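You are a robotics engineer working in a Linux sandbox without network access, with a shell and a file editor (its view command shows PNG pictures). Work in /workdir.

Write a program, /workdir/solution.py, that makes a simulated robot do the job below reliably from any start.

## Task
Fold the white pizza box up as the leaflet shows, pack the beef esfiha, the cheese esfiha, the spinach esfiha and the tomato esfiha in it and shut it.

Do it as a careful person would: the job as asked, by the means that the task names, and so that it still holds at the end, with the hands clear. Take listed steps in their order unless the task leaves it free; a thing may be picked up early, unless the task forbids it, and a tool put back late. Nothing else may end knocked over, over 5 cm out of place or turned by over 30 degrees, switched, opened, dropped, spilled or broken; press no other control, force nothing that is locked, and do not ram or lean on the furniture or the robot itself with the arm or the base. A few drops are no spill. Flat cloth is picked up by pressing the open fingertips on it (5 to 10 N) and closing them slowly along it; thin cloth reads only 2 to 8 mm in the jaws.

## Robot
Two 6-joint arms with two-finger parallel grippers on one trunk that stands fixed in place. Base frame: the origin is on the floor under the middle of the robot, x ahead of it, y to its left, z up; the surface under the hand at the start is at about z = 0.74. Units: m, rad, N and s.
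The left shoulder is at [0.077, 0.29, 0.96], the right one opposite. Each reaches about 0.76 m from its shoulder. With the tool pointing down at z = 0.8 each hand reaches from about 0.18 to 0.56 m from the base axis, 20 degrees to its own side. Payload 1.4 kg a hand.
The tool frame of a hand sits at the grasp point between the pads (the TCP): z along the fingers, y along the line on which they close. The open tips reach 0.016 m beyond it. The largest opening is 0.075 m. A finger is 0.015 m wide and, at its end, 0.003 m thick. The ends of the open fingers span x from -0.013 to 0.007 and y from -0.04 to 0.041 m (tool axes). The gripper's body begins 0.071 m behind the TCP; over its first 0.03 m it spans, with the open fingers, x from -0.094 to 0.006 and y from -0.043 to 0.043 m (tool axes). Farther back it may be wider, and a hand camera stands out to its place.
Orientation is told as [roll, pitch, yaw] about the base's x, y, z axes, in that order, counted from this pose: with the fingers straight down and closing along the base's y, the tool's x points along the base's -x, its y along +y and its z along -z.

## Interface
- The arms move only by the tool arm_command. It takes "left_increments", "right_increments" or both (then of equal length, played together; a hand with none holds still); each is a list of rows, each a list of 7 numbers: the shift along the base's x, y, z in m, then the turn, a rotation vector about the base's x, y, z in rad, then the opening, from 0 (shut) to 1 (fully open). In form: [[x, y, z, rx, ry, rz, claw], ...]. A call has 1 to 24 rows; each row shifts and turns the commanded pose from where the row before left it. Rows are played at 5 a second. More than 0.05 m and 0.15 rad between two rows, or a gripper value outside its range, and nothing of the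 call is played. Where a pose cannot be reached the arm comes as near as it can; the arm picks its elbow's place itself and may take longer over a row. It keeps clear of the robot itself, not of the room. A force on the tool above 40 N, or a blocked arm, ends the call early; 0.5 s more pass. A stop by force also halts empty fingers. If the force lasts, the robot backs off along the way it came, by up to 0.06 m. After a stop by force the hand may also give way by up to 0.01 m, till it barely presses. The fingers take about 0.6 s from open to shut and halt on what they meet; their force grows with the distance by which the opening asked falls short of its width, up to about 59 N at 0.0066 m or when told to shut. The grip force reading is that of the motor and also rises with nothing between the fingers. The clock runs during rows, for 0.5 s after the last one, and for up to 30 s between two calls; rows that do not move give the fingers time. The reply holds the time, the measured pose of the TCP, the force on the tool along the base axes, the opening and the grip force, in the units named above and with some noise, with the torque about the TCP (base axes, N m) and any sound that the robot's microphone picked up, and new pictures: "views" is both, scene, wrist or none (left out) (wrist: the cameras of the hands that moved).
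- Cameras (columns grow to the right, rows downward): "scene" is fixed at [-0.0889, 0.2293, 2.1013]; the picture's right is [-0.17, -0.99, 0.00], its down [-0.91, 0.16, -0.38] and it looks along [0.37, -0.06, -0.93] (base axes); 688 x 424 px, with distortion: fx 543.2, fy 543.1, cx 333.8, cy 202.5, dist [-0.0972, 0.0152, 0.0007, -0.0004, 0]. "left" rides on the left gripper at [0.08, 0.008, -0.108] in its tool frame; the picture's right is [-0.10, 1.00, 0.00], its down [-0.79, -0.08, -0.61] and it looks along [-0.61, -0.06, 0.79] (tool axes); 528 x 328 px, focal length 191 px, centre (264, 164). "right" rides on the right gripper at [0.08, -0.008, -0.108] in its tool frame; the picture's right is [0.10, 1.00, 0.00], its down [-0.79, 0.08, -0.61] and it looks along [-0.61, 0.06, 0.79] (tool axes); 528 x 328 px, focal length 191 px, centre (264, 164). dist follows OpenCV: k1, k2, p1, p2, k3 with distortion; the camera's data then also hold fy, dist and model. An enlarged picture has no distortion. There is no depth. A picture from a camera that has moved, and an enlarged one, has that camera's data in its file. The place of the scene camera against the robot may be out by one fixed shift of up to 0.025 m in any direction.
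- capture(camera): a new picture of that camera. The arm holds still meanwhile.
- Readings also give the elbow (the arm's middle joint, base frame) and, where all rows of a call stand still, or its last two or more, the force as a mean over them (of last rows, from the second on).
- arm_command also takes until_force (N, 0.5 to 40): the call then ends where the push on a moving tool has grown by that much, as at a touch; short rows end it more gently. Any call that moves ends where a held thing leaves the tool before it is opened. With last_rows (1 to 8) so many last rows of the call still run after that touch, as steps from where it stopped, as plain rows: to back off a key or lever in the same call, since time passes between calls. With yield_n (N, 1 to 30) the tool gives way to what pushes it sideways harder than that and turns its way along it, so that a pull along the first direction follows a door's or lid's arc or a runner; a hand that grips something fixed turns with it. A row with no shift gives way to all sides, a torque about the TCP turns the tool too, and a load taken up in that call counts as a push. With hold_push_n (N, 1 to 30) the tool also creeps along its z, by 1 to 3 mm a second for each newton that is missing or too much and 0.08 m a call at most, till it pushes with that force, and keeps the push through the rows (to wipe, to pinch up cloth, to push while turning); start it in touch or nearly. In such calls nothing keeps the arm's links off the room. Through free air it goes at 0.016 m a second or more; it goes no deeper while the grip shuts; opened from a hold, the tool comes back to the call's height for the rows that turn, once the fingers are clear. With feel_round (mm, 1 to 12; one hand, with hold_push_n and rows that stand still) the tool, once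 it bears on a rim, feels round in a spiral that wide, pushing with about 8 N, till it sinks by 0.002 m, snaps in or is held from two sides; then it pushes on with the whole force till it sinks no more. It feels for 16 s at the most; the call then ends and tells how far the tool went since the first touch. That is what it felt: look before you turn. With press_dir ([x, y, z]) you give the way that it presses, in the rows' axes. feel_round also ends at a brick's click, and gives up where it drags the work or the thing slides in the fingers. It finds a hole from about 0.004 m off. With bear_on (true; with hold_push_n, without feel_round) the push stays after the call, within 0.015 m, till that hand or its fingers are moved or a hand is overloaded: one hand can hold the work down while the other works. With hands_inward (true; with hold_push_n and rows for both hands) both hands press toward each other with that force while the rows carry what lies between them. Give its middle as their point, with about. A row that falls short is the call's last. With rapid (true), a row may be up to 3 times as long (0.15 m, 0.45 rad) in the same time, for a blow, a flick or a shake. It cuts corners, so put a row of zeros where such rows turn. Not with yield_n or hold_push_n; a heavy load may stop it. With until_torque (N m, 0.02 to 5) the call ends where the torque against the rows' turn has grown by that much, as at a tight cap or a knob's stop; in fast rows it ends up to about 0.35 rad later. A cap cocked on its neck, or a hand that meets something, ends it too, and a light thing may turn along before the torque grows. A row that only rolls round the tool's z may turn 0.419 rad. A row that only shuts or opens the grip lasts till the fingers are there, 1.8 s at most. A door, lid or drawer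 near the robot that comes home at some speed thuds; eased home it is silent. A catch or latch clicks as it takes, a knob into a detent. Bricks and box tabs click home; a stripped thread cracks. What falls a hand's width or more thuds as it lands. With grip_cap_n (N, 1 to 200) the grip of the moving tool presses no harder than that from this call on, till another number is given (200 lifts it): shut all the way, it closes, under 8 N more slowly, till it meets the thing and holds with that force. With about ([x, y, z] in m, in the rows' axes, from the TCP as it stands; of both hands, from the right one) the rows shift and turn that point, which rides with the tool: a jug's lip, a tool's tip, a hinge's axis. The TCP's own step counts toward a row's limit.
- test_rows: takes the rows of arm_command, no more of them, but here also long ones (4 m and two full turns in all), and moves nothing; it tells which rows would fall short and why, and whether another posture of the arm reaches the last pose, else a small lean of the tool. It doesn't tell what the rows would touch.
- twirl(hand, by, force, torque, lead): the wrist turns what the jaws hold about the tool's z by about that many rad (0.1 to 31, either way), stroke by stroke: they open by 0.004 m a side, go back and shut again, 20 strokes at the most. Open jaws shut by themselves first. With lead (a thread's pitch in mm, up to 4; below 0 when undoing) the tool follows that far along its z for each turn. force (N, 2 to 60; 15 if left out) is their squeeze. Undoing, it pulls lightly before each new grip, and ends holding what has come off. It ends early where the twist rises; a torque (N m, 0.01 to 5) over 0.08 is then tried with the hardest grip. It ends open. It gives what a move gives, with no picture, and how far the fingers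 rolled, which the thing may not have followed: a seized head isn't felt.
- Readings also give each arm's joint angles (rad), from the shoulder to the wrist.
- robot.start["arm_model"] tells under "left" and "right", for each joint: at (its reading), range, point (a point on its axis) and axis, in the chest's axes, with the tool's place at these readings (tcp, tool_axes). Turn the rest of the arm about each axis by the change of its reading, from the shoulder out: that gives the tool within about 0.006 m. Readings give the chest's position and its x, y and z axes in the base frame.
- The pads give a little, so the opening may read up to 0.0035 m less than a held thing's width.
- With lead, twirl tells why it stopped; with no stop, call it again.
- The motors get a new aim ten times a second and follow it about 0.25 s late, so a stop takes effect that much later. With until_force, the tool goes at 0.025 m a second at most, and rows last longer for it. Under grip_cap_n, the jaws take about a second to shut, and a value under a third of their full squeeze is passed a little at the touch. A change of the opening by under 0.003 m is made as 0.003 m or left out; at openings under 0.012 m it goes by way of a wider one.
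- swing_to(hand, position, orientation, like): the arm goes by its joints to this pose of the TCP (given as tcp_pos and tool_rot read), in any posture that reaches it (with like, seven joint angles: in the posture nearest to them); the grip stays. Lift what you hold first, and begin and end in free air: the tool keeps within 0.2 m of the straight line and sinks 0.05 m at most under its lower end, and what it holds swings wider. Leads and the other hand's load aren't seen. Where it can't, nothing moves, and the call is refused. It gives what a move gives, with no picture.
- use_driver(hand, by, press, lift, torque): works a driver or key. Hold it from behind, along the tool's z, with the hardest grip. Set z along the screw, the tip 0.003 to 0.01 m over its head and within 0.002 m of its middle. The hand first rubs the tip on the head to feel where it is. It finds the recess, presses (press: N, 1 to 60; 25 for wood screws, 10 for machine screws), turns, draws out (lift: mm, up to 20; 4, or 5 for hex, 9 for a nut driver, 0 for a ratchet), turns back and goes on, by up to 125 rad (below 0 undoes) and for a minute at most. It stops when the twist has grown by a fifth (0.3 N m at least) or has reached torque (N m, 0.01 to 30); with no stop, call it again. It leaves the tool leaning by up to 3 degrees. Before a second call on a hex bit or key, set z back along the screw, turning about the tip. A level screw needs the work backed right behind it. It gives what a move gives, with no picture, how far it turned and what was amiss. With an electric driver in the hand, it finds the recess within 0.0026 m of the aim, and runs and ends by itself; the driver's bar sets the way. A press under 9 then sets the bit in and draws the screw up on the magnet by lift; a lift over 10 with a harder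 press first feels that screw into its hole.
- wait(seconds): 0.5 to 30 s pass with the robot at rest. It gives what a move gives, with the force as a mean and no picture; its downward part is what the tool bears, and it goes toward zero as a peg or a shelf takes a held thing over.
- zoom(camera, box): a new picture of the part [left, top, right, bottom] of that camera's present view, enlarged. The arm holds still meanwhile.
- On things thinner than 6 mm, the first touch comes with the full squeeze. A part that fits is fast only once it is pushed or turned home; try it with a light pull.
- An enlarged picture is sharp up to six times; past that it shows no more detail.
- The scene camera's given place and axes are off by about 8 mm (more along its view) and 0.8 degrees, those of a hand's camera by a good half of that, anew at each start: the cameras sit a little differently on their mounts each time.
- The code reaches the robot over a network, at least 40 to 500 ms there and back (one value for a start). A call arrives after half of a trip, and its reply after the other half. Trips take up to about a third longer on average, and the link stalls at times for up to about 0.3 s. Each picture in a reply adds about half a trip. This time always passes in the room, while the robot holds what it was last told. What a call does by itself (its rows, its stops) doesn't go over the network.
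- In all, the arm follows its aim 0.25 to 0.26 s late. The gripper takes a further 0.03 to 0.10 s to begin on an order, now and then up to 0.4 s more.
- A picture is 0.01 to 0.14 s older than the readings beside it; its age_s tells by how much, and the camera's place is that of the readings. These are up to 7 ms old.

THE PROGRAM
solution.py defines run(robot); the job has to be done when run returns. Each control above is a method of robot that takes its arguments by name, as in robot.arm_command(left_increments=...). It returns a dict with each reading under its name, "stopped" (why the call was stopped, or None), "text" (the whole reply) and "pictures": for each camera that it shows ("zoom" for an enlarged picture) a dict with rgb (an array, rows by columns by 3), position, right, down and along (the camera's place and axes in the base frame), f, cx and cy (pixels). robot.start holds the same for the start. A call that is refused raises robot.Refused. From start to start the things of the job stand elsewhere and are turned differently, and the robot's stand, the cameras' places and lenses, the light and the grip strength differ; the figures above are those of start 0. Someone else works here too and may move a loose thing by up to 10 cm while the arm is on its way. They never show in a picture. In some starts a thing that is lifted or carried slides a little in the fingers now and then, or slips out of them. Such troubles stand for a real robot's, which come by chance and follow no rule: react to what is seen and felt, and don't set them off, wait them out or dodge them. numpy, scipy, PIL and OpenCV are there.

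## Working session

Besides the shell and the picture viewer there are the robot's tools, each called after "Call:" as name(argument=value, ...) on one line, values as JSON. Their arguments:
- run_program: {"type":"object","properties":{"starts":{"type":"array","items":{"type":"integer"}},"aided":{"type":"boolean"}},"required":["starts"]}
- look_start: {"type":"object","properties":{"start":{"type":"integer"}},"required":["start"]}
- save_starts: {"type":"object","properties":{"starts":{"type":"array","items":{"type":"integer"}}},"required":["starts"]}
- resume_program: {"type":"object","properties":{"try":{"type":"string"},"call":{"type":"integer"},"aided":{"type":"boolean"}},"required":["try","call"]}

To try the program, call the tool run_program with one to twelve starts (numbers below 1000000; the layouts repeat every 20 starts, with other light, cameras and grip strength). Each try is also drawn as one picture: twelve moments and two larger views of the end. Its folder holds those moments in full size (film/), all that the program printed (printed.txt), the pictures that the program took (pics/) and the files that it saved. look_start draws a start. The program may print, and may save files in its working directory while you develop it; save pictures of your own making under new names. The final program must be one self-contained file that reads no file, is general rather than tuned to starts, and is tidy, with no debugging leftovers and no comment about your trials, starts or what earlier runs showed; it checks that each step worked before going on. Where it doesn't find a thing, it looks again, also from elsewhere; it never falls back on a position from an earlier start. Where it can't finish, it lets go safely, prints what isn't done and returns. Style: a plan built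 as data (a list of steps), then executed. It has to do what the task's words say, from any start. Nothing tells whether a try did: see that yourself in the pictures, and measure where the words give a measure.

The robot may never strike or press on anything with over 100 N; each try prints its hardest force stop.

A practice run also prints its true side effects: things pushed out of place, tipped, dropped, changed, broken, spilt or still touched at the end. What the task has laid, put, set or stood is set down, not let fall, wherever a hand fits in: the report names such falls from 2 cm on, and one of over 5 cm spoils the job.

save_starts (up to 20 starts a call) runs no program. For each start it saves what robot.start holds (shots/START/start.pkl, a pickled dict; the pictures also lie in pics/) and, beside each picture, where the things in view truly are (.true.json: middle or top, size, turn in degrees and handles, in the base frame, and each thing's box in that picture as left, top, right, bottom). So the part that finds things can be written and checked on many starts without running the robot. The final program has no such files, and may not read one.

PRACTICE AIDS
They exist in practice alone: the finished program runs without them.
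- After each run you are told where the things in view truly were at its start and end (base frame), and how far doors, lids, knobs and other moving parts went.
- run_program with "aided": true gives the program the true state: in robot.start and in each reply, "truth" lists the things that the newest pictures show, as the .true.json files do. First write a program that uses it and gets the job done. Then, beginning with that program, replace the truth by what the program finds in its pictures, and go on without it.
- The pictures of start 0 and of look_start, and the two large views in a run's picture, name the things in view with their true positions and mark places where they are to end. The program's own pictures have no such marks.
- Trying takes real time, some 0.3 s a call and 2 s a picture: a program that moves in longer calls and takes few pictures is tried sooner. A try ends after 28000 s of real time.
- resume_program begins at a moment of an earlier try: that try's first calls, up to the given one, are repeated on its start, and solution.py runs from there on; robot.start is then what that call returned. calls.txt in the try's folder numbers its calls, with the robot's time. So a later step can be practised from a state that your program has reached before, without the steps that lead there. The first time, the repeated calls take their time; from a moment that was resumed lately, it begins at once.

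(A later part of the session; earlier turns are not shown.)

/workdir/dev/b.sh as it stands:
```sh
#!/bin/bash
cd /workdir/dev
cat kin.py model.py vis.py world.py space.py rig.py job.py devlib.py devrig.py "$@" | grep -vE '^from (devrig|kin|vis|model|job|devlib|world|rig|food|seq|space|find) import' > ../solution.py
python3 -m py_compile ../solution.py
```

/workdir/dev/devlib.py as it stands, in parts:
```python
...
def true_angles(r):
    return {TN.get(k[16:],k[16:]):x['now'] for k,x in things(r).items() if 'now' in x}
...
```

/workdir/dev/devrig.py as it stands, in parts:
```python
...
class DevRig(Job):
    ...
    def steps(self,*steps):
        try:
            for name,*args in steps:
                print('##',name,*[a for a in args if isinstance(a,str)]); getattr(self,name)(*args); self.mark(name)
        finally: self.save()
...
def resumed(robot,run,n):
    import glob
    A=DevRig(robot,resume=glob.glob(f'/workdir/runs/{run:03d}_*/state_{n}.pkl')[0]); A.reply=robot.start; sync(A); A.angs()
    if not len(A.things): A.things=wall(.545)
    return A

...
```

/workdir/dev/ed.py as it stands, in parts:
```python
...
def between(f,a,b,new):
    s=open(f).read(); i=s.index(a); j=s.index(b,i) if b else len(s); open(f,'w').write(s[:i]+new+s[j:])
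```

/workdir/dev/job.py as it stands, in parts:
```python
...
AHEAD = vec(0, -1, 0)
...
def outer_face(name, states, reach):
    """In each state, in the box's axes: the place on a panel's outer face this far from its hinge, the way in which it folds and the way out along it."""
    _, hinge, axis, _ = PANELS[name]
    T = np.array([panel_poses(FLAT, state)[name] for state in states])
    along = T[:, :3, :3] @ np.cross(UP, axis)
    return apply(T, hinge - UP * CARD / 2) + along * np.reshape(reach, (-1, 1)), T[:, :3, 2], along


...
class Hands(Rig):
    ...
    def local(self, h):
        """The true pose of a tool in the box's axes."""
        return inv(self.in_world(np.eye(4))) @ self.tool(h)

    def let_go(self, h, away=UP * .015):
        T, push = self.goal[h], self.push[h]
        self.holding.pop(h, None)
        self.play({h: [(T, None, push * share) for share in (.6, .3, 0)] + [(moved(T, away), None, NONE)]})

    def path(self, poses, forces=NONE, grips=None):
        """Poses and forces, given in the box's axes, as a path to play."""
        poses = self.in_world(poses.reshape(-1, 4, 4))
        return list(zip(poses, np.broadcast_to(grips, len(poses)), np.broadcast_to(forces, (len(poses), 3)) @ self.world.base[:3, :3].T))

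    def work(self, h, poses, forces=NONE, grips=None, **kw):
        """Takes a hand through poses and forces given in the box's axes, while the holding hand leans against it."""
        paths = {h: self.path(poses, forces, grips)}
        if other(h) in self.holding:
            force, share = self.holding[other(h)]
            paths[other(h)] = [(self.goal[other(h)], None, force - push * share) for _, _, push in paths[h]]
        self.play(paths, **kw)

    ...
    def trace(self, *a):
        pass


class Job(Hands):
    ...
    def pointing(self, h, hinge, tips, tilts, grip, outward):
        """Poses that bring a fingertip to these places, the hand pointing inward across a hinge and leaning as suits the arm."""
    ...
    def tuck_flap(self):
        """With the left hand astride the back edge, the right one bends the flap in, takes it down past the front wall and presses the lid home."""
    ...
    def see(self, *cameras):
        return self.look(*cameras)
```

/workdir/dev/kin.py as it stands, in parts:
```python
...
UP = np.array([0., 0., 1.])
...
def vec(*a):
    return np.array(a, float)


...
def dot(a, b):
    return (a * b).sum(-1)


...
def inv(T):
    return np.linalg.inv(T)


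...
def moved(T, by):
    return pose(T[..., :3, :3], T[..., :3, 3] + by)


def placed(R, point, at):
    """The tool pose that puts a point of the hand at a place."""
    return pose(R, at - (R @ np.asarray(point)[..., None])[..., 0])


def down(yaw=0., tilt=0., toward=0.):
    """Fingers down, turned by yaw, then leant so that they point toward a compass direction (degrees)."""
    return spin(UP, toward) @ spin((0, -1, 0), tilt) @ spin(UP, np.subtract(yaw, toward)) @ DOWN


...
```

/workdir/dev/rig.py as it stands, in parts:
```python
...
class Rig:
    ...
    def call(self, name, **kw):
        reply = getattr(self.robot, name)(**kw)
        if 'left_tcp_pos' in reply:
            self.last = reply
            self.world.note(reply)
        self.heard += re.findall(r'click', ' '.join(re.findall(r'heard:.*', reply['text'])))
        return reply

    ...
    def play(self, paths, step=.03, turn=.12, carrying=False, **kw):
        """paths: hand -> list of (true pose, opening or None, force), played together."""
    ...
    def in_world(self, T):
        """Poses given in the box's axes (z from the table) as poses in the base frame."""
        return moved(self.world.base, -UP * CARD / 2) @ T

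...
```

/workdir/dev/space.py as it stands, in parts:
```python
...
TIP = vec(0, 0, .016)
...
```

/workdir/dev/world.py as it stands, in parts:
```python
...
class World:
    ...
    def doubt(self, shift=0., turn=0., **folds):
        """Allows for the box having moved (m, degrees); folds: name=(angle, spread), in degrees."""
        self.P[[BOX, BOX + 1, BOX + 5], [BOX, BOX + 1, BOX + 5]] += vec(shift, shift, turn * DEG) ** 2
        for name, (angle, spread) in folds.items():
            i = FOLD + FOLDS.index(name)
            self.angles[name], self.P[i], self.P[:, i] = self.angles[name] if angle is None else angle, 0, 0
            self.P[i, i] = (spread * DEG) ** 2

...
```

```bash
cd /workdir/dev; cat kin.py model.py world.py
```

```text
from functools import lru_cache

import cv2
import numpy as np
from scipy.spatial import ConvexHull, cKDTree
from scipy.spatial.transform import Rotation

DEG = np.pi / 180
UP = np.array([0., 0., 1.])
DOWN = np.diag([-1., 1., -1.])
JOINTS = [0, 1, 3, 4, 5, 6]


def vec(*a):
    return np.array(a, float)


def unit(v):
    return np.asarray(v, float) / np.linalg.norm(v)


def dot(a, b):
    return (a * b).sum(-1)


def grid(*axes):
    """All combinations of the values, one a row."""
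    return np.stack(np.meshgrid(*axes, indexing='ij'), -1).reshape(-1, len(axes)).astype(float)


def rot(turn):
    turn = np.array(turn, float)
    return Rotation.from_rotvec(turn.reshape(-1, 3)).as_matrix().reshape(turn.shape[:-1] + (3, 3))


def spin(axis, degrees):
    return rot(np.multiply.outer(np.radians(degrees), axis))


def rotvec(R):
    return Rotation.from_matrix(R).as_rotvec()


def pose(R=np.eye(3), p=(0, 0, 0)):
    T = np.zeros(np.broadcast_shapes(R.shape[:-2], np.shape(p)[:-1]) + (4, 4))
    T[..., :3, :3], T[..., :3, 3], T[..., 3, 3] = R, p, 1
    return T


def inv(T):
    return np.linalg.inv(T)


def apply(T, pts):
    pts = np.asarray(pts, float)
    return pts @ np.swapaxes(T[..., :3, :3], -1, -2) + (T[..., :3, 3] if pts.ndim == 1 else T[..., None, :3, 3])


def turn_about(point, axis, angle):
    R = rot(np.multiply.outer(angle, axis))
    return pose(R, point - R @ point)


def moved(T, by):
    return pose(T[..., :3, :3], T[..., :3, 3] + by)


def placed(R, point, at):
    """The tool pose that puts a point of the hand at a place."""
    return pose(R, at - (R @ np.asarray(point)[..., None])[..., 0])


def down(yaw=0., tilt=0., toward=0.):
    """Fingers down, turned by yaw, then leant so that they point toward a compass direction (degrees)."""
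    return spin(UP, toward) @ spin((0, -1, 0), tilt) @ spin(UP, np.subtract(yaw, toward)) @ DOWN


def read_pose(reply, hand):
    return pose(Rotation.from_euler('xyz', reply[hand + '_tool_rot']).as_matrix() @ DOWN, reply[hand + '_tcp_pos'])


class Chain:
    """Kinematics of one arm, from the robot's own model: a turret, three parallel joints, a side joint and a roll."""

    def __init__(self, start, hand):
        model = start['arm_model'][hand]
        self.at, self.range = np.array(model['at'])[JOINTS], np.array(model['range'])[JOINTS]
        self.range[2, 0] = .3
        self.points = np.array(model['point'])[JOINTS] + start['chest position']
        self.axes = np.array([unit(model['axis'][j]) for j in JOINTS])
        u, _, vt = np.linalg.svd(np.array(model['tool_axes']).T)
        self.tool = pose(u @ vt, np.array(model['tcp']) + start['chest position'])
        self.upright = self.frames(vec(0, 0, 0, 0, np.pi / 2, 0))
        self.stack = np.array([apply(f, p) for f, p in zip(self.upright, self.points)])
        self.stack[4, 0], self.stack[5] = self.stack[5, 0], (self.upright[5] @ self.tool)[:3, 3]

    def frames(self, q):
        T, out = np.eye(4), []
        for j in range(6):
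            T = T @ turn_about(self.points[j], self.axes[j], q[..., j] - self.at[j])
            out.append(T)
        return out

    def forward(self, q):
        return self.frames(q)[5] @ self.tool

    def jacobian(self, q, point):
        """How a point that rides on the hand shifts, and how the hand turns, with each joint."""
        F = self.frames(q)
        axes = np.stack([f[..., :3, :3] @ a for f, a in zip(F, self.axes)], -1)
        points = np.stack([apply(f, p) for f, p in zip(F, self.points)], -1)
        return np.concatenate([np.cross(axes, point[..., None] - points, axis=-2), axes], -2)

    def solve(self, T):
        """The joint angles for tool poses, and the reach that is to spare."""
        out, upper, fore, wrist, hand = np.diff(self.stack, axis=0)
        x, y, z, p = np.moveaxis(T[..., :3, :], -1, 0)
        to = p - hand[2] * z - hand[0] * x - self.stack[0]
        heading = np.arctan2(to[..., 1], to[..., 0])
        ahead = np.stack([np.cos(heading), np.sin(heading), 0 * heading], -1)
        side, pitch = np.cross(UP, ahead), np.arctan2(dot(z, ahead), z[..., 2])
        a, b = dot(to, ahead) - out[0] - wrist[2] * np.sin(pitch), to[..., 2] - out[2] - wrist[2] * np.cos(pitch)
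        l1, l2 = upper[2], np.linalg.norm(fore)
        bend = np.arccos(np.clip((a * a + b * b - l1 * l1 - l2 * l2) / (2 * l1 * l2), -1, 1))
        lean = np.arctan2(a, b) - np.arctan2(l2 * np.sin(bend), l1 + l2 * np.cos(bend))
        elbow = bend + np.arctan2(-fore[0], fore[2])
        pin = ahead * np.cos(pitch)[..., None] - UP * np.sin(pitch)[..., None]
        sense = np.sign(self.axes[0][2])
        q = [sense * heading, lean, elbow, (pitch - lean - elbow + np.pi) % (2 * np.pi) - np.pi,
             np.arccos(np.clip(sense * dot(z, side), -1, 1)), sense * np.arctan2(-dot(pin, y), dot(pin, x))]
        return np.stack(q, -1), l1 + l2 - np.hypot(a, b)
from kin import *

TABLE = 0.74
CARD = 0.003


def _panels():
    """The die-cut in mm: name -> (parent, hinge point, hinge axis, outline). u across, v toward the lid."""
    def both(half):
        return half + [(-u, v) for u, v in half[::-1]]
    P = {
        'base': (None, (0, 0), (1, 0), both([(91.5, -96.6), (91.5, 96.6)])),
        'front': ('base', (0, -96.6), (-1, 0), both([(91.6, -144.5), (91.6, -96.6)])),
        'top': ('front', (0, -144.5), (-1, 0), both([(88.5, -151.4), (88.5, -144.5)])),
        'inner': ('top', (0, -151.4), (-1, 0), both([(33, -197), (35, -200), (65.5, -200), (67.5, -197), (85.8, -197), (88.5, -151.4)])),
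        'back': ('base', (0, 96.6), (1, 0), both([(90.4, 96.6), (90.4, 144.7)])),
        'lid': ('back', (0, 144.7), (1, 0), both([(87, 144.7), (87, 327.5)])),
        'flap': ('lid', (0, 327.5), (1, 0), both([(82, 327.5), (70.6, 366.7)])),
    }
    for s, tag in ((-1, 'N'), (1, 'F')):
        def side(pts):
            return [(s * u, v) for u, v in pts][::s]
        P['side' + tag] = ('base', (s * 91.5, 0), (0, -s), side([(91.5, -93.3), (139.2, -93.3), (139.2, 93.3), (91.5, 93.3)]))
        P['fear' + tag] = ('side' + tag, (s * 116, -93.2), (-1, 0), side([(94.3, -152.8), (127, -152.8), (137.3, -133), (137.3, -93.2), (94.3, -93.2)]))
        P['bear' + tag] = ('side' + tag, (s * 116, 93.2), (1, 0), side([(94.3, 93.2), (137.3, 93.2), (137.3, 128.4), (127.2, 148.4), (94.3, 148.4)]))
        P['wing' + tag] = ('lid', (s * 87, 236), (0, -s), side([(87, 150.8), (94.5, 152.2), (103, 157.8), (110.7, 166.9), (119, 179.3), (126.6, 194), (126.6, 304.5), (87, 320)]))
    return {k: (p, vec(*h, 0) / 1000, vec(*a, 0), np.array(o, float) / 1000) for k, (p, h, a, o) in P.items()}


PANELS = _panels()
FOLDS = [k for k in PANELS if k != 'base']


def panel_poses(base, angles):
    """Pose of each panel's middle plane (flat coordinates -> world); angles in degrees."""
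    out = {'base': base}
    for name in FOLDS:
        parent, point, axis, _ = PANELS[name]
        out[name] = out[parent] @ turn_about(point, axis, np.radians(angles.get(name, 0)))
    return out


def box_pose(x, y, yaw):
    return pose(rot([0, 0, yaw]), [x, y, TABLE + CARD / 2])


def hand_shapes(opening):
    """Convex parts of a hand, in tool coordinates."""
    cuts = [grid((-.006, .007), (0, .002), (.016,)), grid((-.036, .007), (0, .008), (-.014,)),
            np.r_[grid((-.075, .008), (0,), (-.05,)), grid((-.075, -.004), (.035,), (-.055,))], grid((-.094, .008), (0, .035), (-.068,))]
    fingers = [(np.r_[a, b] + [0, opening / 2, 0]) * [1, s, 1] for a, b in zip(cuts, cuts[1:]) for s in (-1, 1)]
    return fingers + [grid((-.094, .008), (-.052, .052), (-.062, -.085)), grid((-.09, -.012), (-.033, .033), (-.085, -.18)),
                      grid((-.02, .08), (-.012, .012), (-.125, -.135)), grid((.065, .11), (-.022, .022), (-.095, -.14))]
from vis import *

HANDS = ('left', 'right')
ARM = {'left': 0, 'right': 30}
SCENE, BOX, FOLD, STATES = 60, 66, 72, 72 + len(FOLDS)
PLAY = vec(.25, .12, .15, .3, .35, .3) * DEG
APEX = vec(.005, .001, .0155)


class World:
    """A Kalman filter over the arms' errors, the cameras' mounts, the box's pose and its folds."""

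    def __init__(self, start):
        self.chain = {h: Chain(start, h) for h in HANDS}
        self.mount = {h: inv(read_pose(start, h)) @ View(start['pictures'][h]).given for h in HANDS}
        self.q = {h: self.chain[h].at.copy() for h in HANDS}
        self.seen_at = dict(self.q)
        self.opening = {h: .075 for h in HANDS}
        self.read = {h: read_pose(start, h) for h in HANDS}
        self.x = np.zeros(STATES)
        arm = np.r_[vec(1.3, 1.5, 1.5, 3, 1.5, 3) * DEG, vec(1, 1, 1, 1, 1, .7) * DEG, vec(0, .08, .15, 1, 2, 0) * DEG, PLAY, [.003] * 3, [.4 * DEG] * 3]
        self.P = np.diag(np.r_[arm, arm, [.015] * 3, [.8 * DEG] * 3, np.zeros(STATES - BOX)] ** 2)
        for h in HANDS:
            self.x[ARM[h] + 12:ARM[h] + 18] = vec(0, .1, .1, .4, -.5, 0) * DEG
            s, along = slice(ARM[h] + 24, ARM[h] + 27), self.mount[h][:3, 2]
            self.P[s, s] += np.outer(along, along) * .006 ** 2
        along = start['pictures']['scene']['along']
        self.P[SCENE:SCENE + 3, SCENE:SCENE + 3] += np.outer(along, along) * .015 ** 2
        self.base = box_pose(.4, .15, 0)
        self.angles = dict.fromkeys(FOLDS, 0.)

    def note(self, reply):
        for h in HANDS:
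            self.q[h] = np.array(reply[h + '_joint angles'])[JOINTS]
            self.opening[h], self.read[h] = reply[h + '_opening'], read_pose(reply, h)

    def _terms(self, h, q):
        """How the joints' true angles depend on the state: offset, slope, sag under gravity, play."""
        ch = self.chain[h]
        F = ch.frames(q)
        P = [apply(f, p) for f, p in zip(F, ch.points)]
        masses = [(1.3, (P[1] + P[2]) / 2), (.9, (P[2] + P[3]) / 2), (.45, (P[3] + P[4]) / 2), (.4, P[5]), (.7, apply(F[5] @ ch.tool, [-.04, 0, -.1]))]
        load = [np.cross(sum(9.81 * m * (c - P[j]) for m, c in masses[max(j - 1, 0):]), F[j][..., :3, :3] @ ch.axes[j])[..., 2] for j in range(6)]
        return np.stack([np.ones_like(q), q - vec(.5, .7, 1.3, .9, 1.57, 0), np.stack(load, -1), np.ones_like(q)], -2)

    def joint_error(self, h, q):
        return (self._terms(h, q) * self.x[ARM[h]:ARM[h] + 24].reshape(4, 6)).sum(-2)

    def true_of(self, h, T, q):
        """Where the tool truly is when it reads T at the joint angles q."""
        ch = self.chain[h]
        return ch.forward(q + self.joint_error(h, q)) @ inv(ch.forward(q)) @ T

    def tool(self, h):
        return self.true_of(h, self.read[h], self.q[h])

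    def command_for(self, h, true):
        """The joint readings at which the joints truly stand at these angles."""
        return true - self.joint_error(h, true - self.joint_error(h, true))

    def camera_mount(self, h):
        return nudged(self.mount[h], self.x[ARM[h] + 24:ARM[h] + 30])

    def view(self, camera, pic):
        """A view, placed as well as is known, and the Jacobian of its pose."""
        v, A = View(pic), np.zeros((6, STATES))
        if camera == 'scene':
            v.T = nudged(v.given, self.x[SCENE:BOX])
            A[:, SCENE:BOX] = np.eye(6)
        else:
            q, i = self.q[camera], ARM[camera]
            keep = np.exp(-np.abs(q - self.seen_at[camera]) / .6 - .05)
            self.seen_at[camera] = q
            s = slice(i + 18, i + 24)
            self.x[s] *= keep
            self.P[s] *= keep[:, None]
            self.P[:, s] *= keep
            self.P[s, s] += np.diag(PLAY ** 2 * (1 - keep ** 2))
            tool = self.true_of(camera, v.given @ inv(self.mount[camera]), q)
            v.T = tool @ self.camera_mount(camera)
            J = self.chain[camera].jacobian(q + self.joint_error(camera, q), v.T[:3, 3])
            A[:, i:i + 24] = np.tile(J, 4) * self._terms(camera, q).ravel()
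            A[:, i + 24:i + 30] = np.kron(np.eye(2), tool[:3, :3])
        v.A, v.camera = A, camera
        self._hide_arms(v)
        return v

    def _hide_arms(self, v):
        mask = np.zeros(v.hidden.shape, 'u1')
        for h in HANDS:
            tool, ch = self.tool(h), self.chain[h]
            parts = [apply(tool, s) for s in hand_shapes(self.opening[h])]
            if h == v.camera:
                parts = parts[:-2]
            else:
                P = [apply(f, p) for f, p in zip(ch.frames(self.q[h] + self.joint_error(h, self.q[h])), ch.points)]
                ball = grid(*[(-.036, .036)] * 3)
                parts += [np.r_[a + ball, b + ball] for a, b in zip(P, P[1:] + [apply(tool, [-.045, 0, -.15])])]
            for part in parts:
                px, depth = v.project(part)
                if (depth > .02).sum() > 2:
                    hull = cv2.convexHull(np.int32(np.clip(px[depth > .02], -5000, 5000)))
                    cv2.fillConvexPoly(mask, hull, 1)
                    cv2.polylines(mask, [hull], True, 1, int(np.clip(.007 * v.f / depth.max(), 3, 40)))
        v.hidden = mask > 0

    def doubt(self, shift=0., turn=0., **folds):
        """Allows for the box having moved (m, degrees); folds: name=(angle, spread), in degrees."""
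        self.P[[BOX, BOX + 1, BOX + 5], [BOX, BOX + 1, BOX + 5]] += vec(shift, shift, turn * DEG) ** 2
        for name, (angle, spread) in folds.items():
            i = FOLD + FOLDS.index(name)
            self.angles[name], self.P[i], self.P[:, i] = self.angles[name] if angle is None else angle, 0, 0
            self.P[i, i] = (spread * DEG) ** 2

    def fit(self, views, tries=0):
        w, U = np.linalg.eigh(self.P)
        L = U * np.sqrt(np.maximum(w, 0))
        A = np.vstack([v.A for v in views] + [np.eye(STATES)[BOX:]])
        noise = np.eye(len(A), 6 * len(views)) * np.tile([.0003] * 3 + [.08 * DEG] * 3, len(views))
        fit = Fit(views, self.base, self.angles, np.hstack([A @ L, noise]))
        fit.gain = L @ fit.basis[:, :STATES].T
        return fit.search(tries) if tries else fit.refine()

    def accept(self, fit):
        self.x[:BOX] += (fit.gain @ fit.z)[:BOX]
        self.P = self.P - fit.gain @ (np.eye(len(fit.z)) - fit.cov) @ fit.gain.T
        self.base, self.angles = fit.base, fit.angles

    def correct(self, d, H, K):
        self.x[:BOX] += d[:BOX]
        self.base, self.P = nudged(self.base, d[BOX:]), self.P - K @ H @ self.P

    def touched(self, h, point, too_high, spread):
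        """Learns from a point of a hand, in the base frame, that was believed higher than it is."""
        q, H = self.q[h], np.zeros((1, STATES))
        H[0, ARM[h]:ARM[h] + 24] = np.tile(self.chain[h].jacobian(q + self.joint_error(h, q), point)[2], 4) * self._terms(h, q).ravel()
        K = self.P @ H.T / (H @ self.P @ H.T + spread ** 2)
        self.correct(-K[:, 0] * too_high, H, K)

    def see_tips(self, h, pic):
        """Places the hand's camera against the open fingertips, seen before a bright ground."""
        v = View(pic, self.camera_mount(h))
        tips = (APEX + [0, self.opening[h] / 2, 0]) * vec((1, -1, 1), (1, 1, 1))
        seen = []
        for px in v.project(tips)[0]:
            x0, y0 = np.maximum(np.int32(px - 50), 0)
            patch = v.gray[y0:y0 + 100, x0:x0 + 100]
            dark, light = np.percentile(patch, [2, 70])
            _, label = cv2.connectedComponents(np.uint8(patch < dark + .3 * (light - dark)))
            finger = label == label[-1, patch[-1].argmin()]
            top = np.flatnonzero(finger.any(1))[0]
            if top < 2 or light < 1.4 * dark:
                return False
            seen += [x0 + np.nonzero(finger[top:top + 4])[1].mean(), y0 + top - .8]

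        def shown(d):
            v.T = nudged(self.camera_mount(h), d)
            return v.project(tips)[0].ravel()
        s, d, H = slice(ARM[h] + 24, ARM[h] + 30), np.zeros(STATES), np.zeros((4, STATES))
        for _ in range(3):
            H[:, s] = np.array([(shown(d[s] + e) - shown(d[s])) / 1e-4 for e in np.eye(6) * 1e-4]).T
            K = self.P @ H.T @ np.linalg.inv(H @ self.P @ H.T + np.eye(4) * .7 ** 2)
            d = K @ (seen - shown(d[s]) + H @ d)
        self.tip_miss = seen - shown(d[s])
        if np.abs(self.tip_miss).max() > 3:
            return False
        self.correct(d, H, K)
        return True
```

```bash
cd /workdir/dev; cat vis.py devlib.py devrig.py; cat e18.py; cat ed.py
```

```text
from model import *


class View:
    """A picture with its camera; T is the present belief of the camera's pose."""

    def __init__(self, pic, T=None, hidden=None):
        u, _, vt = np.linalg.svd(np.c_[pic['right'], pic['down'], pic['along']])
        self.given = pose(u @ vt, pic['position'])
        self.T = self.given.copy() if T is None else T
        self.f, self.c = float(pic['f']), vec(pic['cx'] - .5, pic['cy'] - .5)
        self.rgb = np.ascontiguousarray(pic['rgb'])
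        self.size = vec(*self.rgb.shape[1::-1])
        if pic.get('dist') is not None:
            K = np.array([[self.f, 0, self.c[0]], [0, pic.get('fy', self.f), self.c[1]], [0, 0, 1]])
            flat = np.array([[self.f, 0, self.c[0]], [0, self.f, self.c[1]], [0, 0, 1]])
            self.rgb = cv2.undistort(self.rgb, K, np.asarray(pic['dist'], float), None, flat)
        self.gray = cv2.GaussianBlur(self.rgb.astype('f4').mean(2), (0, 0), .7) + 25
        self.hidden = np.zeros(self.gray.shape, bool) if hidden is None else hidden
        self._near = None

    def project(self, pts):
        q = apply(inv(self.T), pts)
        return q[..., :2] / np.maximum(q[..., 2:], 1e-3) * self.f + self.c, q[..., 2]

    def rays(self, px):
        d = (np.asarray(px, float) - self.c) / self.f
        return np.concatenate([d, np.ones(d.shape[:-1] + (1,))], -1) @ self.T[:3, :3].T

    def on_level(self, px, z):
        d = self.rays(px)
        return self.T[:3, 3] + d * ((z - self.T[2, 3]) / d[..., 2:])

    def sees(self, px, depth, rim=3):
        ok = (depth > .02) & (px >= rim).all(-1) & (px < self.size - 1 - rim).all(-1)
        i = np.clip(px, 0, self.size - 1).astype(int)
        return ok & ~self.hidden[i[..., 1], i[..., 0]]

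    def nearness(self):
        """Distance to the nearest edge, for 16 directions of the way from bright to dark."""
        if self._near is None:
            g = np.log(cv2.GaussianBlur(self.gray, (0, 0), .8))
            gx, gy = cv2.Sobel(g, cv2.CV_32F, 1, 0) / 8, cv2.Sobel(g, cv2.CV_32F, 0, 1) / 8
            edge = (cv2.Canny(np.int16(gx * 4000), np.int16(gy * 4000), 50, 110, L2gradient=True) > 0) & ~self.hidden
            way = np.arctan2(-gy, -gx)
            self._near = np.array([cv2.distanceTransform(np.uint8(~(edge & (np.cos(way - a) > .92))), cv2.DIST_L2, 3)
                                   for a in np.arange(16) * np.pi / 8])
        return self._near


def _rim_points(step=.006):
    """Points along the cut edges of the card: panel, place, outward direction."""
    names, pts, outs = [], [], []
    loops = [(k, p[3], 1) for k, p in PANELS.items()]
    loops += [('base', vec((a, -92), (b, -92), (b, -87.7), (a, -87.7)) / 1000, -1) for a, b in ((32, 68.2), (-68.2, -32))]
    for name, o, sign in loops:
        nxt = np.roll(o, -1, 0)
        sign *= np.sign((o[:, 0] * nxt[:, 1] - o[:, 1] * nxt[:, 0]).sum())
        kin = [k for k, p in PANELS.items() if p[0] == name or k == PANELS[name][0]]
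        for a, b in zip(o, nxt):
            length = np.linalg.norm(b - a)
            n = max(1, int(round(length / step)))
            out = sign * vec((b - a)[1], -(b - a)[0]) / length
            for t in (np.arange(n) + .5) / n if length > .004 else []:
                p = a + t * (b - a)
                if not any(inside(PANELS[k][3], p[None] + out * .0008)[0] for k in kin):
                    names.append(name), pts.append([*p, 0]), outs.append([*out, 0])
    return np.array(names), np.array(pts), np.array(outs)


def inside(outline, pts):
    a, b = outline, np.roll(outline, -1, 0)
    x, y = pts[:, :1], pts[:, 1:2]
    cross = (a[:, 1] > y) != (b[:, 1] > y)
    at = a[:, 0] + (y - a[:, 1]) * (b[:, 0] - a[:, 0]) / (b[:, 1] - a[:, 1] + 1e-12)
    return (cross & (x < at)).sum(1) % 2 == 1


RIM_PANEL, RIM_POINT, RIM_OUT = _rim_points()


def lineage(name):
    return [] if name == 'base' else [name] + lineage(PANELS[name][0])


RIM_MOVED_BY = np.array([[k in lineage(n) for k in FOLDS] for n in RIM_PANEL])


def card_along(poses, eye, pts):
    """For the ray from the eye through each point: where (1 = at the point) it meets each panel, or inf."""
    out = np.full((len(pts), len(poses)), np.inf)
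    for j, (name, T) in enumerate(poses.items()):
        e, q = apply(inv(T), eye), apply(inv(T), pts)
        t = e[2] / (e[2] - q[:, 2] + 1e-12)
        hit = (t > 0) & inside(PANELS[name][3], e[:2] + t[:, None] * (q[:, :2] - e[:2]))
        out[hit, j] = t[hit]
    return out


def rim_in_view(view, base, angles):
    """The card's edges as this view should show them, with how they move with the camera, the box and its folds."""
    poses = panel_poses(base, angles)
    eye = view.T[:3, 3]
    P, out, up = np.zeros((3,) + RIM_POINT.shape)
    own = np.zeros((len(P), len(poses)), bool)
    for j, (name, T) in enumerate(poses.items()):
        m = own[:, j] = RIM_PANEL == name
        P[m], out[m], up[m] = apply(T, RIM_POINT[m]), RIM_OUT[m] @ T[:3, :3].T, T[:3, 2]
    ray = P - eye
    dist = np.linalg.norm(ray, axis=1)
    across = np.cross(ray, np.cross(out, up))
    across *= (np.sign((across * out).sum(1)) / np.linalg.norm(across, axis=1))[:, None]
    P = P - up * (CARD / 2 * np.sign((ray * up).sum(1)))[:, None]
    px, depth = view.project(P)
    keep = view.sees(px, depth)
    t = card_along(poses, eye, P - across * .0005)
    keep &= ~((t < 1 - .002 / dist[:, None]) & ~own).any(1)
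    t = card_along(poses, eye, P + across * np.maximum(3 * dist / view.f, .004)[:, None])
    t[own] = np.inf
    gap = (t.min(1) - 1) * dist
    keep &= gap > .006
    P, px, depth, out, up, across = P[keep], px[keep], depth[keep], out[keep], up[keep], across[keep]
    R = view.T[:3, :3]
    lens = (R.T[None, :2] - ((px - view.c) / view.f)[:, :, None] * R[:, 2]) * (view.f / depth)[:, None, None]
    along = np.einsum('nij,nj->ni', lens, np.cross(out, up))
    normal = along[:, ::-1] * [1, -1] / np.linalg.norm(along, axis=1)[:, None]
    normal *= np.sign(np.einsum('ni,nij,nj->n', normal, lens, across))[:, None]
    I = np.eye(3)
    moves = [np.broadcast_to(-a, P.shape) for a in I] + [np.cross(P - eye, a) for a in I]
    moves += [np.broadcast_to(a, P.shape) for a in I] + [np.cross(a, P - base[:3, 3]) for a in I]
    for j, name in enumerate(FOLDS):
        T, (_, point, axis, _) = poses[name], PANELS[name]
        moves.append(np.cross(T[:3, :3] @ axis, P - apply(T, point)) * RIM_MOVED_BY[keep, j:j + 1])
    return dict(px=px, normal=normal, free=np.isinf(gap[keep]), panel=RIM_PANEL[keep], P=P, idx=np.flatnonzero(keep), out=np.einsum('nij,nj->ni', lens, out), J=lens @ np.stack(moves, -1))


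def edge_offsets(view, rim, reach):
    """How far along its normal each rim point finds an edge, and how clear that edge is."""
    s = np.arange(-np.ceil(reach) - 2, np.ceil(reach) + 2.1, .5)
    n = rim['normal']
    at = rim['px'][:, None, None] + s[:, None, None] * n[:, None, None] + vec(-1.5, 0, 1.5)[:, None] * (n[:, ::-1] * [1, -1])[:, None, None]
    at = at.reshape(len(n), -1, 2).astype('f4')
    line = cv2.remap(view.gray, at, None, cv2.INTER_LINEAR, borderMode=cv2.BORDER_REPLICATE).reshape(len(n), -1, 3).mean(2)
    blind = cv2.remap(np.uint8(view.hidden), at, None, cv2.INTER_NEAREST).reshape(len(n), -1, 3).any(2)
    drop, s = (line[:, :-4] - line[:, 4:]) / line.mean(1, keepdims=True), s[2:-2]
    drop = np.where(rim['free'][:, None], np.maximum(drop, -.4 * drop), np.abs(drop)) * ~blind[:, 2:-2]
    peak = np.zeros_like(drop, bool)
    peak[:, 1:-1] = (drop[:, 1:-1] >= drop[:, :-2]) & (drop[:, 1:-1] > drop[:, 2:])
    best = np.clip((np.sqrt(drop) * peak * np.exp(-(s / reach) ** 2)).argmax(1), 1, len(s) - 2)
    a, b, c = (drop[np.arange(len(n)), best + k] for k in (-1, 0, 1))
    clear = np.clip((b - .02) / .08, 0, 1) * peak[np.arange(len(n)), best]
    return s[best] + .25 * np.clip((a - c) / (a - 2 * b + c - 1e-9), -1, 1), clear


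def nudged(T, d):
    return pose(rot(d[3:6]) @ T[:3, :3], T[:3, 3] + d[:3])


class Fit:
    """Fits the cameras' poses, the box's pose and its folds to the edges in some views.
    spread: a square root of the prior covariance; 6 rows a view, 6 for the box, one a fold."""

    def __init__(self, views, base, angles, spread):
        self.views, self.starts = views, [v.T.copy() for v in views]
        self.base0, self.angles0 = base, vec(*[angles.get(k, 0) for k in FOLDS])
        u, s, vt = np.linalg.svd(spread, full_matrices=False)
        self.S, self.basis = (u * s)[:, s > 1e-5], vt[s > 1e-5]
        self.set(np.zeros(self.S.shape[1]))

    def set(self, z):
        self.z, d, n = z, self.S @ z, 6 * len(self.views)
        for i, v in enumerate(self.views):
            v.T = nudged(self.starts[i], d[6 * i:])
        self.base = nudged(self.base0, d[n:])
        self.angles = dict(zip(FOLDS, self.angles0 + np.degrees(d[n + 6:])))

    def rims(self):
        out, n = [], 6 * len(self.views)
        for i, v in enumerate(self.views):
            rim = rim_in_view(v, self.base, self.angles)
            rim['J'] = rim['J'] @ np.r_[self.S[6 * i:6 * i + 6], self.S[n:]]
            if len(rim['px']):
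                out.append((v, rim))
        return out

    def refine(self, reaches=(8, 6, 4, 3, 2.5, 2, 2)):
        for reach in reaches:
            rows, self.found = [], []
            for v, rim in self.rims():
                off, clear = edge_offsets(v, rim, reach)
                rows.append((np.einsum('ni,nij->nj', rim['normal'], rim['J']), off, clear))
                self.found.append((v, rim, off, clear))
            if not rows:
                self.score = self.share = 0
                self.cov = np.eye(len(self.z))
                return self
            J, off, clear = (np.concatenate(x) for x in zip(*rows))
            step = np.zeros(len(self.z))
            for scale in (1, .6, .35, .3):
                w = clear / (1 + ((off - J @ step) / (scale * reach)) ** 2) ** 2 / max(1, reach / 2) ** 2
                H = J.T @ (J * w[:, None]) + np.eye(len(step))
                step = np.linalg.solve(H, J.T @ (w * off) - self.z)
            self.set(self.z + step)
        hit = clear * np.exp(-(off - J @ step) ** 2 / 1.5)
        self.share, self.cov = hit.mean(), np.linalg.inv(H)
        self.score = (hit - .35).sum() - .5 * self.z @ self.z
        return self

    def search(self, tries=4, seed=0):
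        """Random search over the whole spread, then refinement of the best guesses."""
        rng, best = np.random.default_rng(seed), None
        for attempt in range(tries + 1):
            self.set(np.zeros(len(self.z)))
            if attempt:
                zs = rng.normal(size=(1500, len(self.z)))
                for blur in (14, 10, 7, 5, 4, 3):
                    cost = (zs ** 2).sum(1) / 400
                    rims = self.rims()
                    for v, rim in rims:
                        pick = rng.permutation(len(rim['px']))[:120]
                        at = rim['px'][pick] + np.einsum('nij,sj->sni', rim['J'][pick], zs - self.z, optimize=True)
                        way = np.round(np.arctan2(*rim['normal'][pick].T[::-1]) * 8 / np.pi).astype(int) % 16
                        x, y = np.clip(at, 0, v.size - 1).astype(int).transpose(2, 0, 1)
                        d = v.nearness()[way, y, x]
                        d = np.where(rim['free'][pick], d, np.minimum(d, v.nearness()[(way + 8) % 16, y, x]))
                        miss = np.where(v.sees(at, np.ones(x.shape), 0), np.minimum(d / blur, 1), .75)
                        cost += miss.mean(1) * len(rim['px']) / sum(len(r['px']) for _, r in rims)
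                    top = zs[np.argsort(cost)[:40]]
                    self.set(top[:5].mean(0))
                    zs = top[rng.integers(0, 40, 1500) * rng.integers(0, 40, 1500) // 40]
                    zs = zs + rng.normal(size=(1500, 40)) @ (top - top.mean(0)) * .09 + .03 * rng.normal(size=zs.shape)
                self.set(top[0])
            self.refine()
            if best is None or self.score > best[0]:
                best = self.score, self.z
        self.set(best[1])
        return self.refine((2,))
from world import *
TN={'left side':'sideN','right side':'sideF','left front ear':'fearN','right front ear':'fearF','left back ear':'bearN','right back ear':'bearF','front wall':'front','wall top':'top','inner wall':'inner','back wall':'back','lid':'lid','left lid wing':'wingN','right lid wing':'wingF','lid flap':'flap'}
def things(r):
    t=r.get('truth') or []
    return {x['name']:x for x in (t['things'] if isinstance(t,dict) else t)}
def true_angles(r):
    return {TN.get(k[16:],k[16:]):x['now'] for k,x in things(r).items() if 'now' in x}
def true_box(r):
    T=things(r)
    if 'white pizza box' not in T: return None
    b=T['white pizza box']; src=[[0,0]]; dst=[b['centre'][:2]]
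    for k,p in (('left side',(-.0915,0)),('right side',(.0915,0)),('front wall',(0,-.0966)),('back wall',(0,.0966))):
        if 'white pizza box '+k in T: src.append(p); dst.append(T['white pizza box '+k]['pivot'][:2])
    src=np.array(src,float); dst=np.array(dst); yaw=np.radians(b['yaw'])
    if len(src)>2:
        a=src-src.mean(0); c=dst-dst.mean(0)
        yaw=np.arctan2((a[:,0]*c[:,1]-a[:,1]*c[:,0]).sum(),(a*c).sum())
    t=dst.mean(0)-rot([0,0,yaw])[:2,:2]@src.mean(0)
    return box_pose(t[0],t[1],yaw)
def draw(fit_or_view, base=None, angles=None, found=None):
    v=fit_or_view; im=v.rgb.copy()
    im[v.hidden]=im[v.hidden]//2+np.uint8([0,0,60])
    rim=rim_in_view(v,base,angles)
    if len(rim['px']):
        off,clear=edge_offsets(v,rim,2)
        for p,o,c in zip(rim['px'],off,clear):
            cv2.circle(im,tuple(np.int32(np.round(p))),1,(0,220,0) if c>.3 and abs(o)<1.2 else (255,0,0),-1)
    return im
def sheet(ims,cols,path='/tmp/a.png',w=None):
    h,w0=ims[0].shape[:2]; w=w or w0; h=h*w//w0
    ims=[cv2.resize(i,(w,h),interpolation=cv2.INTER_AREA) for i in ims]
    while len(ims)%cols: ims.append(0*ims[0])
    cv2.imwrite(path,np.vstack([np.hstack(ims[i:i+cols]) for i in range(0,len(ims),cols)])[...,::-1])
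from devlib import *
from job import *
import pickle, os, time
np.set_printoptions(linewidth=200, suppress=True, precision=1)
class DevRig(Job):
    def __init__(self, robot, resume=None):
        self.log=[]; self.n=0; self.n_img=0; self.quiet=False
        if resume:
            d=pickle.load(open(resume,'rb'))
            class Fake: start=d['start']
            Job.__init__(self,Fake); self.robot=robot; self.start=d['start']
            for k,v in d['world'].items(): setattr(self.world,k,v)
            for k,v in d['rig'].items(): setattr(self,k,v)
            self.grip={h:min(g,WIDE) for h,g in self.grip.items()}
            if 'left_tcp_pos' in robot.start: self.last=robot.start; self.world.note(robot.start)
        else:
            Job.__init__(self,robot); self.start=robot.start
    def mark(self,name):
        w={k:v for k,v in vars(self.world).items() if k not in('chain',)}
        r={k:v for k,v in vars(self).items() if k not in('robot','world','log','start','n_img')}
        pickle.dump(dict(start=self.start,world=w,rig=r),open(f'state_{self.n}.pkl','wb')); print(f'== {name} @call {self.n}')
    def call(self,name,**kw):
        before=dict(x=self.world.x.copy(),P=self.world.P.astype('f4'),base=self.world.base.copy(),angles=dict(self.world.angles),seen_at=dict(self.world.seen_at)) if name in('capture','zoom') else None
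        r=Job.call(self,name,**kw); self.n+=1
        self.log.append((self.n,name,{k:v for k,v in kw.items() if 'incr' not in k},{k:v for k,v in r.items() if k!='pictures'},before,r.get('pictures'),{h:a.copy() for h,a in self.aim.items()}))
        self.reply=r
        if r.get('stopped'): print('STOP',self.n,r['stopped'][:90])
        for line in r['text'].split('\n'):
            if any(w in line.lower() for w in('sound','click','thud','heard','out of reach')): print('HEARD',self.n,line.replace('hand out of reach, approached as far as the arm can','')[:150])
        if 'out of reach' in r['text']:
            self.short=getattr(self,'short',0)+1
            if self.short>2: self.save(); raise SystemExit
        return r
    def look(self,*cameras,**kw):
        T0={h:self.world.tool(h) for h in HANDS}
        f=Job.look(self,*cameras,**kw)
        cv2.imwrite(f'fit_{self.n:03d}.jpg',np.hstack([cv2.resize(draw(v,f.base,f.angles),(528,328)) for v in f.views])[...,::-1])
        if not self.quiet: print('look',self.n,'%.2f'%f.share,*[str((self.world.tool(h)-T0[h])[:3,3]*1000) for h in cameras if h in HANDS],{k:round(a) for k,a in f.angles.items() if abs(a)>2})
        return f
    def tip(self,h,point=TIP):
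        B=true_box(self.reply); B=self.world.base if B is None else B
        return (apply(inv(B)@self.tool(h),point)+[0,0,CARD/2])*1000
    def say(self,tag,*hands):
        B=true_box(self.reply); T=things(self.reply).get('white pizza box',{})
        s='' if B is None else 'box%s t%s'%(np.r_[(B-self.world.base)[:2,3]*1000,np.degrees(rotvec(B[:3,:3]@self.world.base[:3,:3].T)[2])],T.get('tilt'))
        print(self.n,tag,*['%s%s F%s'%(h[0],self.tip(h),np.round(self.last.get(h+'_mean force',self.last[h+'_force']))) for h in hands],s,{k:round(a) for k,a in true_angles(self.reply).items() if abs(a)>1})
    def angs(self):
        old=getattr(self,'_angs',{}); new=true_angles(self.reply); ch={k:a for k,a in new.items() if abs(a-old.get(k,0))>1}
        self._angs={**old,**ch}; return ' '.join('%s=%d'%(k,round(a)) for k,a in ch.items())
    def trace(self,tag,h,point,extra):
        if tag in getattr(self,'mute',()): return
        if h is None: print(tag,extra); return
        B=true_box(self.reply); 
        print(self.n,tag,h[0],self.tip(h,point),'F',np.round(self.world.base[:3,:3].T@self.last[h+'_force']),extra,self.angs(),'' if B is None else (B-self.world.base)[:2,3]*1000)
    def see(self,*cameras):
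        q=self.quiet; self.quiet=True; f=Job.see(self,*cameras); self.quiet=q
        B=true_box(self.reply); W=self.world
        print(self.n,'see',cameras[0][0],'%.2f'%f.share,'' if B is None else np.r_[(W.base-B)[:3,3]*1000,np.degrees(rotvec(W.base[:3,:3]@B[:3,:3].T)[2])],' '.join('%s=%d(%+d)'%(k,round(a),round(W.angles[k]-a)) for k,a in true_angles(self.reply).items() if abs(a-getattr(self,'_angs',{}).get(k,0))>1 or abs(W.angles[k]-a)>2)); self.angs()
        if getattr(self,'cheat',True): sync(self)
        return f
    def steps(self,*steps):
        try:
            for name,*args in steps:
                print('##',name,*[a for a in args if isinstance(a,str)]); getattr(self,name)(*args); self.mark(name)
        finally: self.save()
    def save(self):
        pickle.dump(self.log,open('log.pkl','wb'))
def calibrate(A):
    W=A.world; W.base=true_box(A.start)
    park={'left':pose(down(30),[0.25,0.5,.95]),'right':pose(down(0),[0.3,-0.3,.95])}
    A.go('right',park['right'])
    for h,ps in (('left',[(0,.08,.14,down(-30)),(0,.05,.04,down(0)),(-.02,0,.1,down(60)),(0,0,.08,down(-80))]),('right',[(0,-.08,.14,down(70,20,70)),(0,-.06,.04,down(70,20,70)),(0,-.12,.08,down(10,10,70))])):
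        for i,p in enumerate(ps):
            A.go(h,A.at(*p),WIDE); A.look(h,tries=2)
            if i==1:
                ok=W.see_tips(h,A.call('zoom',camera=h,box=[170,110,358,227])['pictures']['zoom']); print('tips',ok,W.tip_miss,W.x[ARM[h]+24:ARM[h]+27]*1000)
        A.go(h,pose(A.goal[h][:3,:3],A.goal[h][:3,3]+[0,0,.08])); A.go(h,park[h])

def sync(A):
    B=true_box(A.reply)
    if B is not None: A.world.base=B
    A.world.angles.update(true_angles(A.reply))

def wall(x): return grid([x+.02],np.arange(-.3,.7,.012),np.arange(.745,1.02,.012))
def resumed(robot,run,n):
    import glob
    A=DevRig(robot,resume=glob.glob(f'/workdir/runs/{run:03d}_*/state_{n}.pkl')[0]); A.reply=robot.start; sync(A); A.angs()
    if not len(A.things): A.things=wall(.545)
    return A

def peek(A,h,p,half=25):
    v=View(A.call('capture',camera=h)['pictures'][h]); v.T=A.world.tool(h)@A.world.camera_mount(h)
    x,y=v.project(apply(A.in_world(np.eye(4)),np.array([p])))[0][0]
    return A.call('zoom',camera=h,box=[int(x-half*1.6),int(y-half),int(x+half*1.6),int(y+half)])['pictures']['zoom']
def run(robot):
    A=resumed(robot,61,395); A.mute=('prise','felt')
    A.steps(('lower_lid',),('tuck_flap',))
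    robot.wait(seconds=10); A.call('capture',camera='scene'); print(true_angles(A.reply))
def sub(f,a,b,n=1):
    s=open(f).read(); assert a in s,(f,a); open(f,'w').write(s.replace(a,b) if n==0 else s.replace(a,b,n))
def between(f,a,b,new):
    s=open(f).read(); i=s.index(a); j=s.index(b,i) if b else len(s); open(f,'w').write(s[:i]+new+s[j:])
```

```bash
cd /workdir; cut -c1-170 runs/063_start17/printed.txt | tail -32; ls runs/063_start17 runs/063_start17/pics | head -40; cat dev/e19.py dev/e20.py | head -40
```

```text
## lower_lid
plan (np.float64(0.6337700299032516), array([  0., -20.]))
plan (np.float64(0.0), array([1., 0.]))
399 see r 0.76 [-2.   0.5  0.   0.1] 
403 over l [ 5.8 73.4 52.3] F [ 1. -0.  3.] [-1.  2.] back=90 bearF=90 lid=68 bearN=90 [-0.2  0.4]
== lower_lid @call 404
## tuck_flap
plan (np.float64(0.0), array([1., 0.]))
407 see r 0.74 [-2.4  2.1  0.  -0.2] bearF=90(-4)
409 tuck r [ -0.9 -96.   99.9] F [-5. -2.  1.] (array([-1.,  1.]), array([-2.,  1.])) lid=70 [0.  0.3]
410 tuck r [ -0.1 -89.1  92.9] F [ 0. -3.  3.] (array([-0., -1.]), array([-3.,  0.])) flap=75 [0.  0.3]
411 tuck r [ -0.6 -84.1  91.6] F [-4. -5.  2.] (array([1., 0.]), array([-3., -0.])) flap=86 back=89 lid=74 [-0.2  2. ]
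412 tuck r [ -3.2 -77.7  91.8] F [ -5. -11.   4.] (array([2., 2.]), array([-1., -1.])) back=86 lid=81 [0.2 2.4]
413 tuck r [ -3.8 -82.8  76.1] F [ 0. -5.  4.] (array([1., 1.]), array([-1., -0.])) flap=92 [0.2 3.4]
414 tuck r [ -4.1 -84.4  61.6] F [-1. -6.  2.] (array([1., 2.]), array([-1., -0.])) flap=95 lid=85 [0.7 3.5]
415 tuck r [ -4.3 -85.3  50.5] F [ 2. -4. -0.] (array([0., 0.]), array([-2., -0.])) lid=88 wingF=92 [0.7 3.5]
416 tuck r [ -4.5 -83.5  46.8] F [-2. -7.  7.] (array([2., 6.]), array([-2.,  1.])) flap=105 [0.7 3.5]
417 free r [  -1.  -107.1   57.3] F [-1.  1. -3.]  flap=89 inner=98 lid=90 [-0.  -0.3]
419 home r [ -0.6 -72.   47. ] F [-2. -1.  7.]  back=88 flap=85 lid=94 [-0.3  0. ]
420 home r [ -0.8 -71.6  47.2] F [-0. -1.  8.]   [-0.3  0. ]
421 home r [ -1.5 -69.4 103. ] F [ 1.  1. -2.]   [-0.3  0. ]
423 see r 0.64 [ 1.3  2.1  0.  -0.2] flap=85(+5) lid=94(-6)
== tuck_flap @call 423
{'back': 87.5, 'top': 80.7, 'bearF': 89.4, 'inner': 98.3, 'front': 89.5, 'flap': 85.2, 'bearN': 89.7, 'lid': 94.5, 'wingF': 92.4, 'sideF': 89.8, 'wingN': 88.7}
runs/063_start17:
calls.txt
film
film.png
fit_399.jpg
fit_407.jpg
fit_423.jpg
log.pkl
pics
printed.txt
solution.py
state_404.pkl
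state_423.pkl

runs/063_start17/pics:
458_left.json
458_left.png
462_right.json
462_right.png
470_right.json
470_right.png
487_right.json
487_right.png
489_scene.json
489_scene.png
def run(robot):
    A=resumed(robot,8,28); W=A.world; views=[]
    try:
        for h,p,R in (('left',(.33,.45,1.0),down(0,55,0)),('left',(.38,.15,1.03),down(20,55,20)),('left',(.42,.62,1.0),down(-50,55,-50)),('left',(.33,.25,1.05),down(0,25,0)),('left',(.3,.25,1.05),down(0,-12,0)),('right',(.33,-.35,1.0),down(25,55,25)),('right',(.35,-.1,1.05),down(0,30,0))):
            try: A.travel(**{h:(pose(R,p),WIDE)})
            except Trouble as e: print(h,p,e); continue
            A.call('wait',seconds=.5); v=A.picture(h); views.append((v.rgb,v.T,v.f,v.c)); cv2.imwrite(f'v{len(views)-1}.png',v.rgb[...,::-1])
        pickle.dump(views,open('views.pkl','wb'))
    finally: A.save()
def run(robot):
    A=resumed(robot,54,276)
    A.travel(left=(pose(down(90),[.28,.36,.81]),WIDE))
    for rows in ([[0,0,0,0,0,0,1]],[[-.02,0,0,0,0,0,1]]*4,[[0,0,0,0,0,0,1]],[[.02,0,0,0,0,0,1]]*4,[[-.02,0,0,0,0,0,1]]*4+[[.02,0,0,0,0,0,1]]*4):
        r=robot.arm_command(left_increments=rows); print(r['left_tcp_pos'],r['left_tool_rot'],[l[-150:] for l in r['text'].split('\n') if 'reach' in l])
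```

```bash
cd /workdir/dev; cat > /tmp/p.py <<'EOF'
from ed import *
between('job.py','    def tuck_flap(self):','    def see(self','''    def tuck_flap(self):
        """With the left hand behind the back wall, the right one comes astride the lid's end: one finger bends the flap in, the other takes the lid down."""
        W = self.world
        astride, push = inv(self.in_world(np.eye(4))) @ self.goal['left'], self.push['left'] @ W.base[:3, :3]
        start = self.pointing('right', 'front', vec((0, -.1, .09), (0, -.08, .05)), vec(36), .04, .02)[0]
        R, jaws = start[:3, :3], start[:3, 1] * np.sign(start[2, 1])
        self.work('right', moved(start, vec((0, -.05, -.02), (0, -.04, .025))), grips=.06)
        self.see('right')
        # lid, flap (degrees), lower fingertip from the flap's hinge (mm), push on the flap and on the lid (N)
        tuck = vec((min(W.angles['lid'], 72), W.angles['flap'], 31, 0, 0), (73, 78, 31, 1, 1), (73, 90, 31, 3, 1), (73, 101, 30, 5, 1), (73, 108, 30, 6, 1),
                   (77, 108, 30, 6, 1.5), (80, 107, 26, 6, 1.5), (83, 105, 18, 6, 1.5))
        states = [dict(back=90, lid=a, flap=b) for a, b in tuck[:, :2]]
        tips, normal, _ = outer_face('flap', states, tuck[:, 2] / 1000)
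        top, inward, _ = outer_face('lid', states, .17)
        grips = dot(top - tips, inward) / (inward @ jaws)
        poses, forces = placed(R, TIP, tips + np.outer(grips / 2, jaws)), normal * tuck[:, 3:4] + inward * tuck[:, 4:]
        over = moved(poses[0], jaws * .008 + AHEAD * .008)
        self.work('right', over, grips=grips[0] + .016)
        lag = (over - self.local('right'))[:3, 3] * UP
        for k, (T, force, grip) in enumerate(zip(poses, forces, grips)):
            self.play({'right': self.path(moved(T, lag), force, grip), 'left': self.path(astride, push * (k < 2) - force * (0, .8, 0))})
            miss = (self.local('right') - T)[:3, 3]
            self.trace('tuck', 'right', TIP, (np.round(miss[1:] * 1000), round(grip * 1000)))
            lag = np.clip(lag - miss * (0, .7, .7), (0, -.01, -.005), (0, .015, .005))
        fade = vec(.7, .4, 0, 0)[:, None]
        self.play({'right': self.path(moved(poses[-1], lag * fade + np.outer((0, 0, 0, .012), AHEAD)), forces[-1] * fade),
                   'left': self.path(np.array([astride] * 4), -forces[-1] * (0, .8, 0) * fade)})
        self.trace('free', 'right', TIP, '')
        self.work('right', moved(poses[-1], AHEAD * .06 + UP * .03))
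        self.trace('away', 'right', TIP, '')
        W.doubt(.003, 1, back=(88, 3), lid=(82, 5), flap=(92, 4))
        self.see('right')
        home = placed(R, TIP, vec(0, -.068, .051))
        self.work('right', moved(home, vec((0, -.04, .06), (0, 0, .05))), grips=0)
        self.work('right', moved(home, np.outer((.02, .01, 0, 0), UP)), np.outer((1, 3, 5, 7), -UP))
        self.trace('home', 'right', TIP, '')
        self.let_go('left', W.base[:3, :3] @ vec(0, .02, .04))
        self.trace('home', 'right', TIP, '')
        self.let_go('right', UP * .05)
        self.trace('home', 'right', TIP, '')
        W.doubt(.004, 1.5, back=(89, 3), lid=(90, 5), flap=(90, 4))
        self.see('right')

''')
EOF
python3 /tmp/p.py; cat > e18.py <<'EOF'
def run(robot):
    A=resumed(robot,63,404); A.mute=('prise','felt')
    A.steps(('tuck_flap',))
    robot.wait(seconds=10); A.call('capture',camera='scene'); print(true_angles(A.reply))
EOF
./b.sh e18.py
```

```text
Traceback (most recent call last):
  File "/tmp/p.py", line 1, in <module>
    from ed import *
ModuleNotFoundError: No module named 'ed'
```

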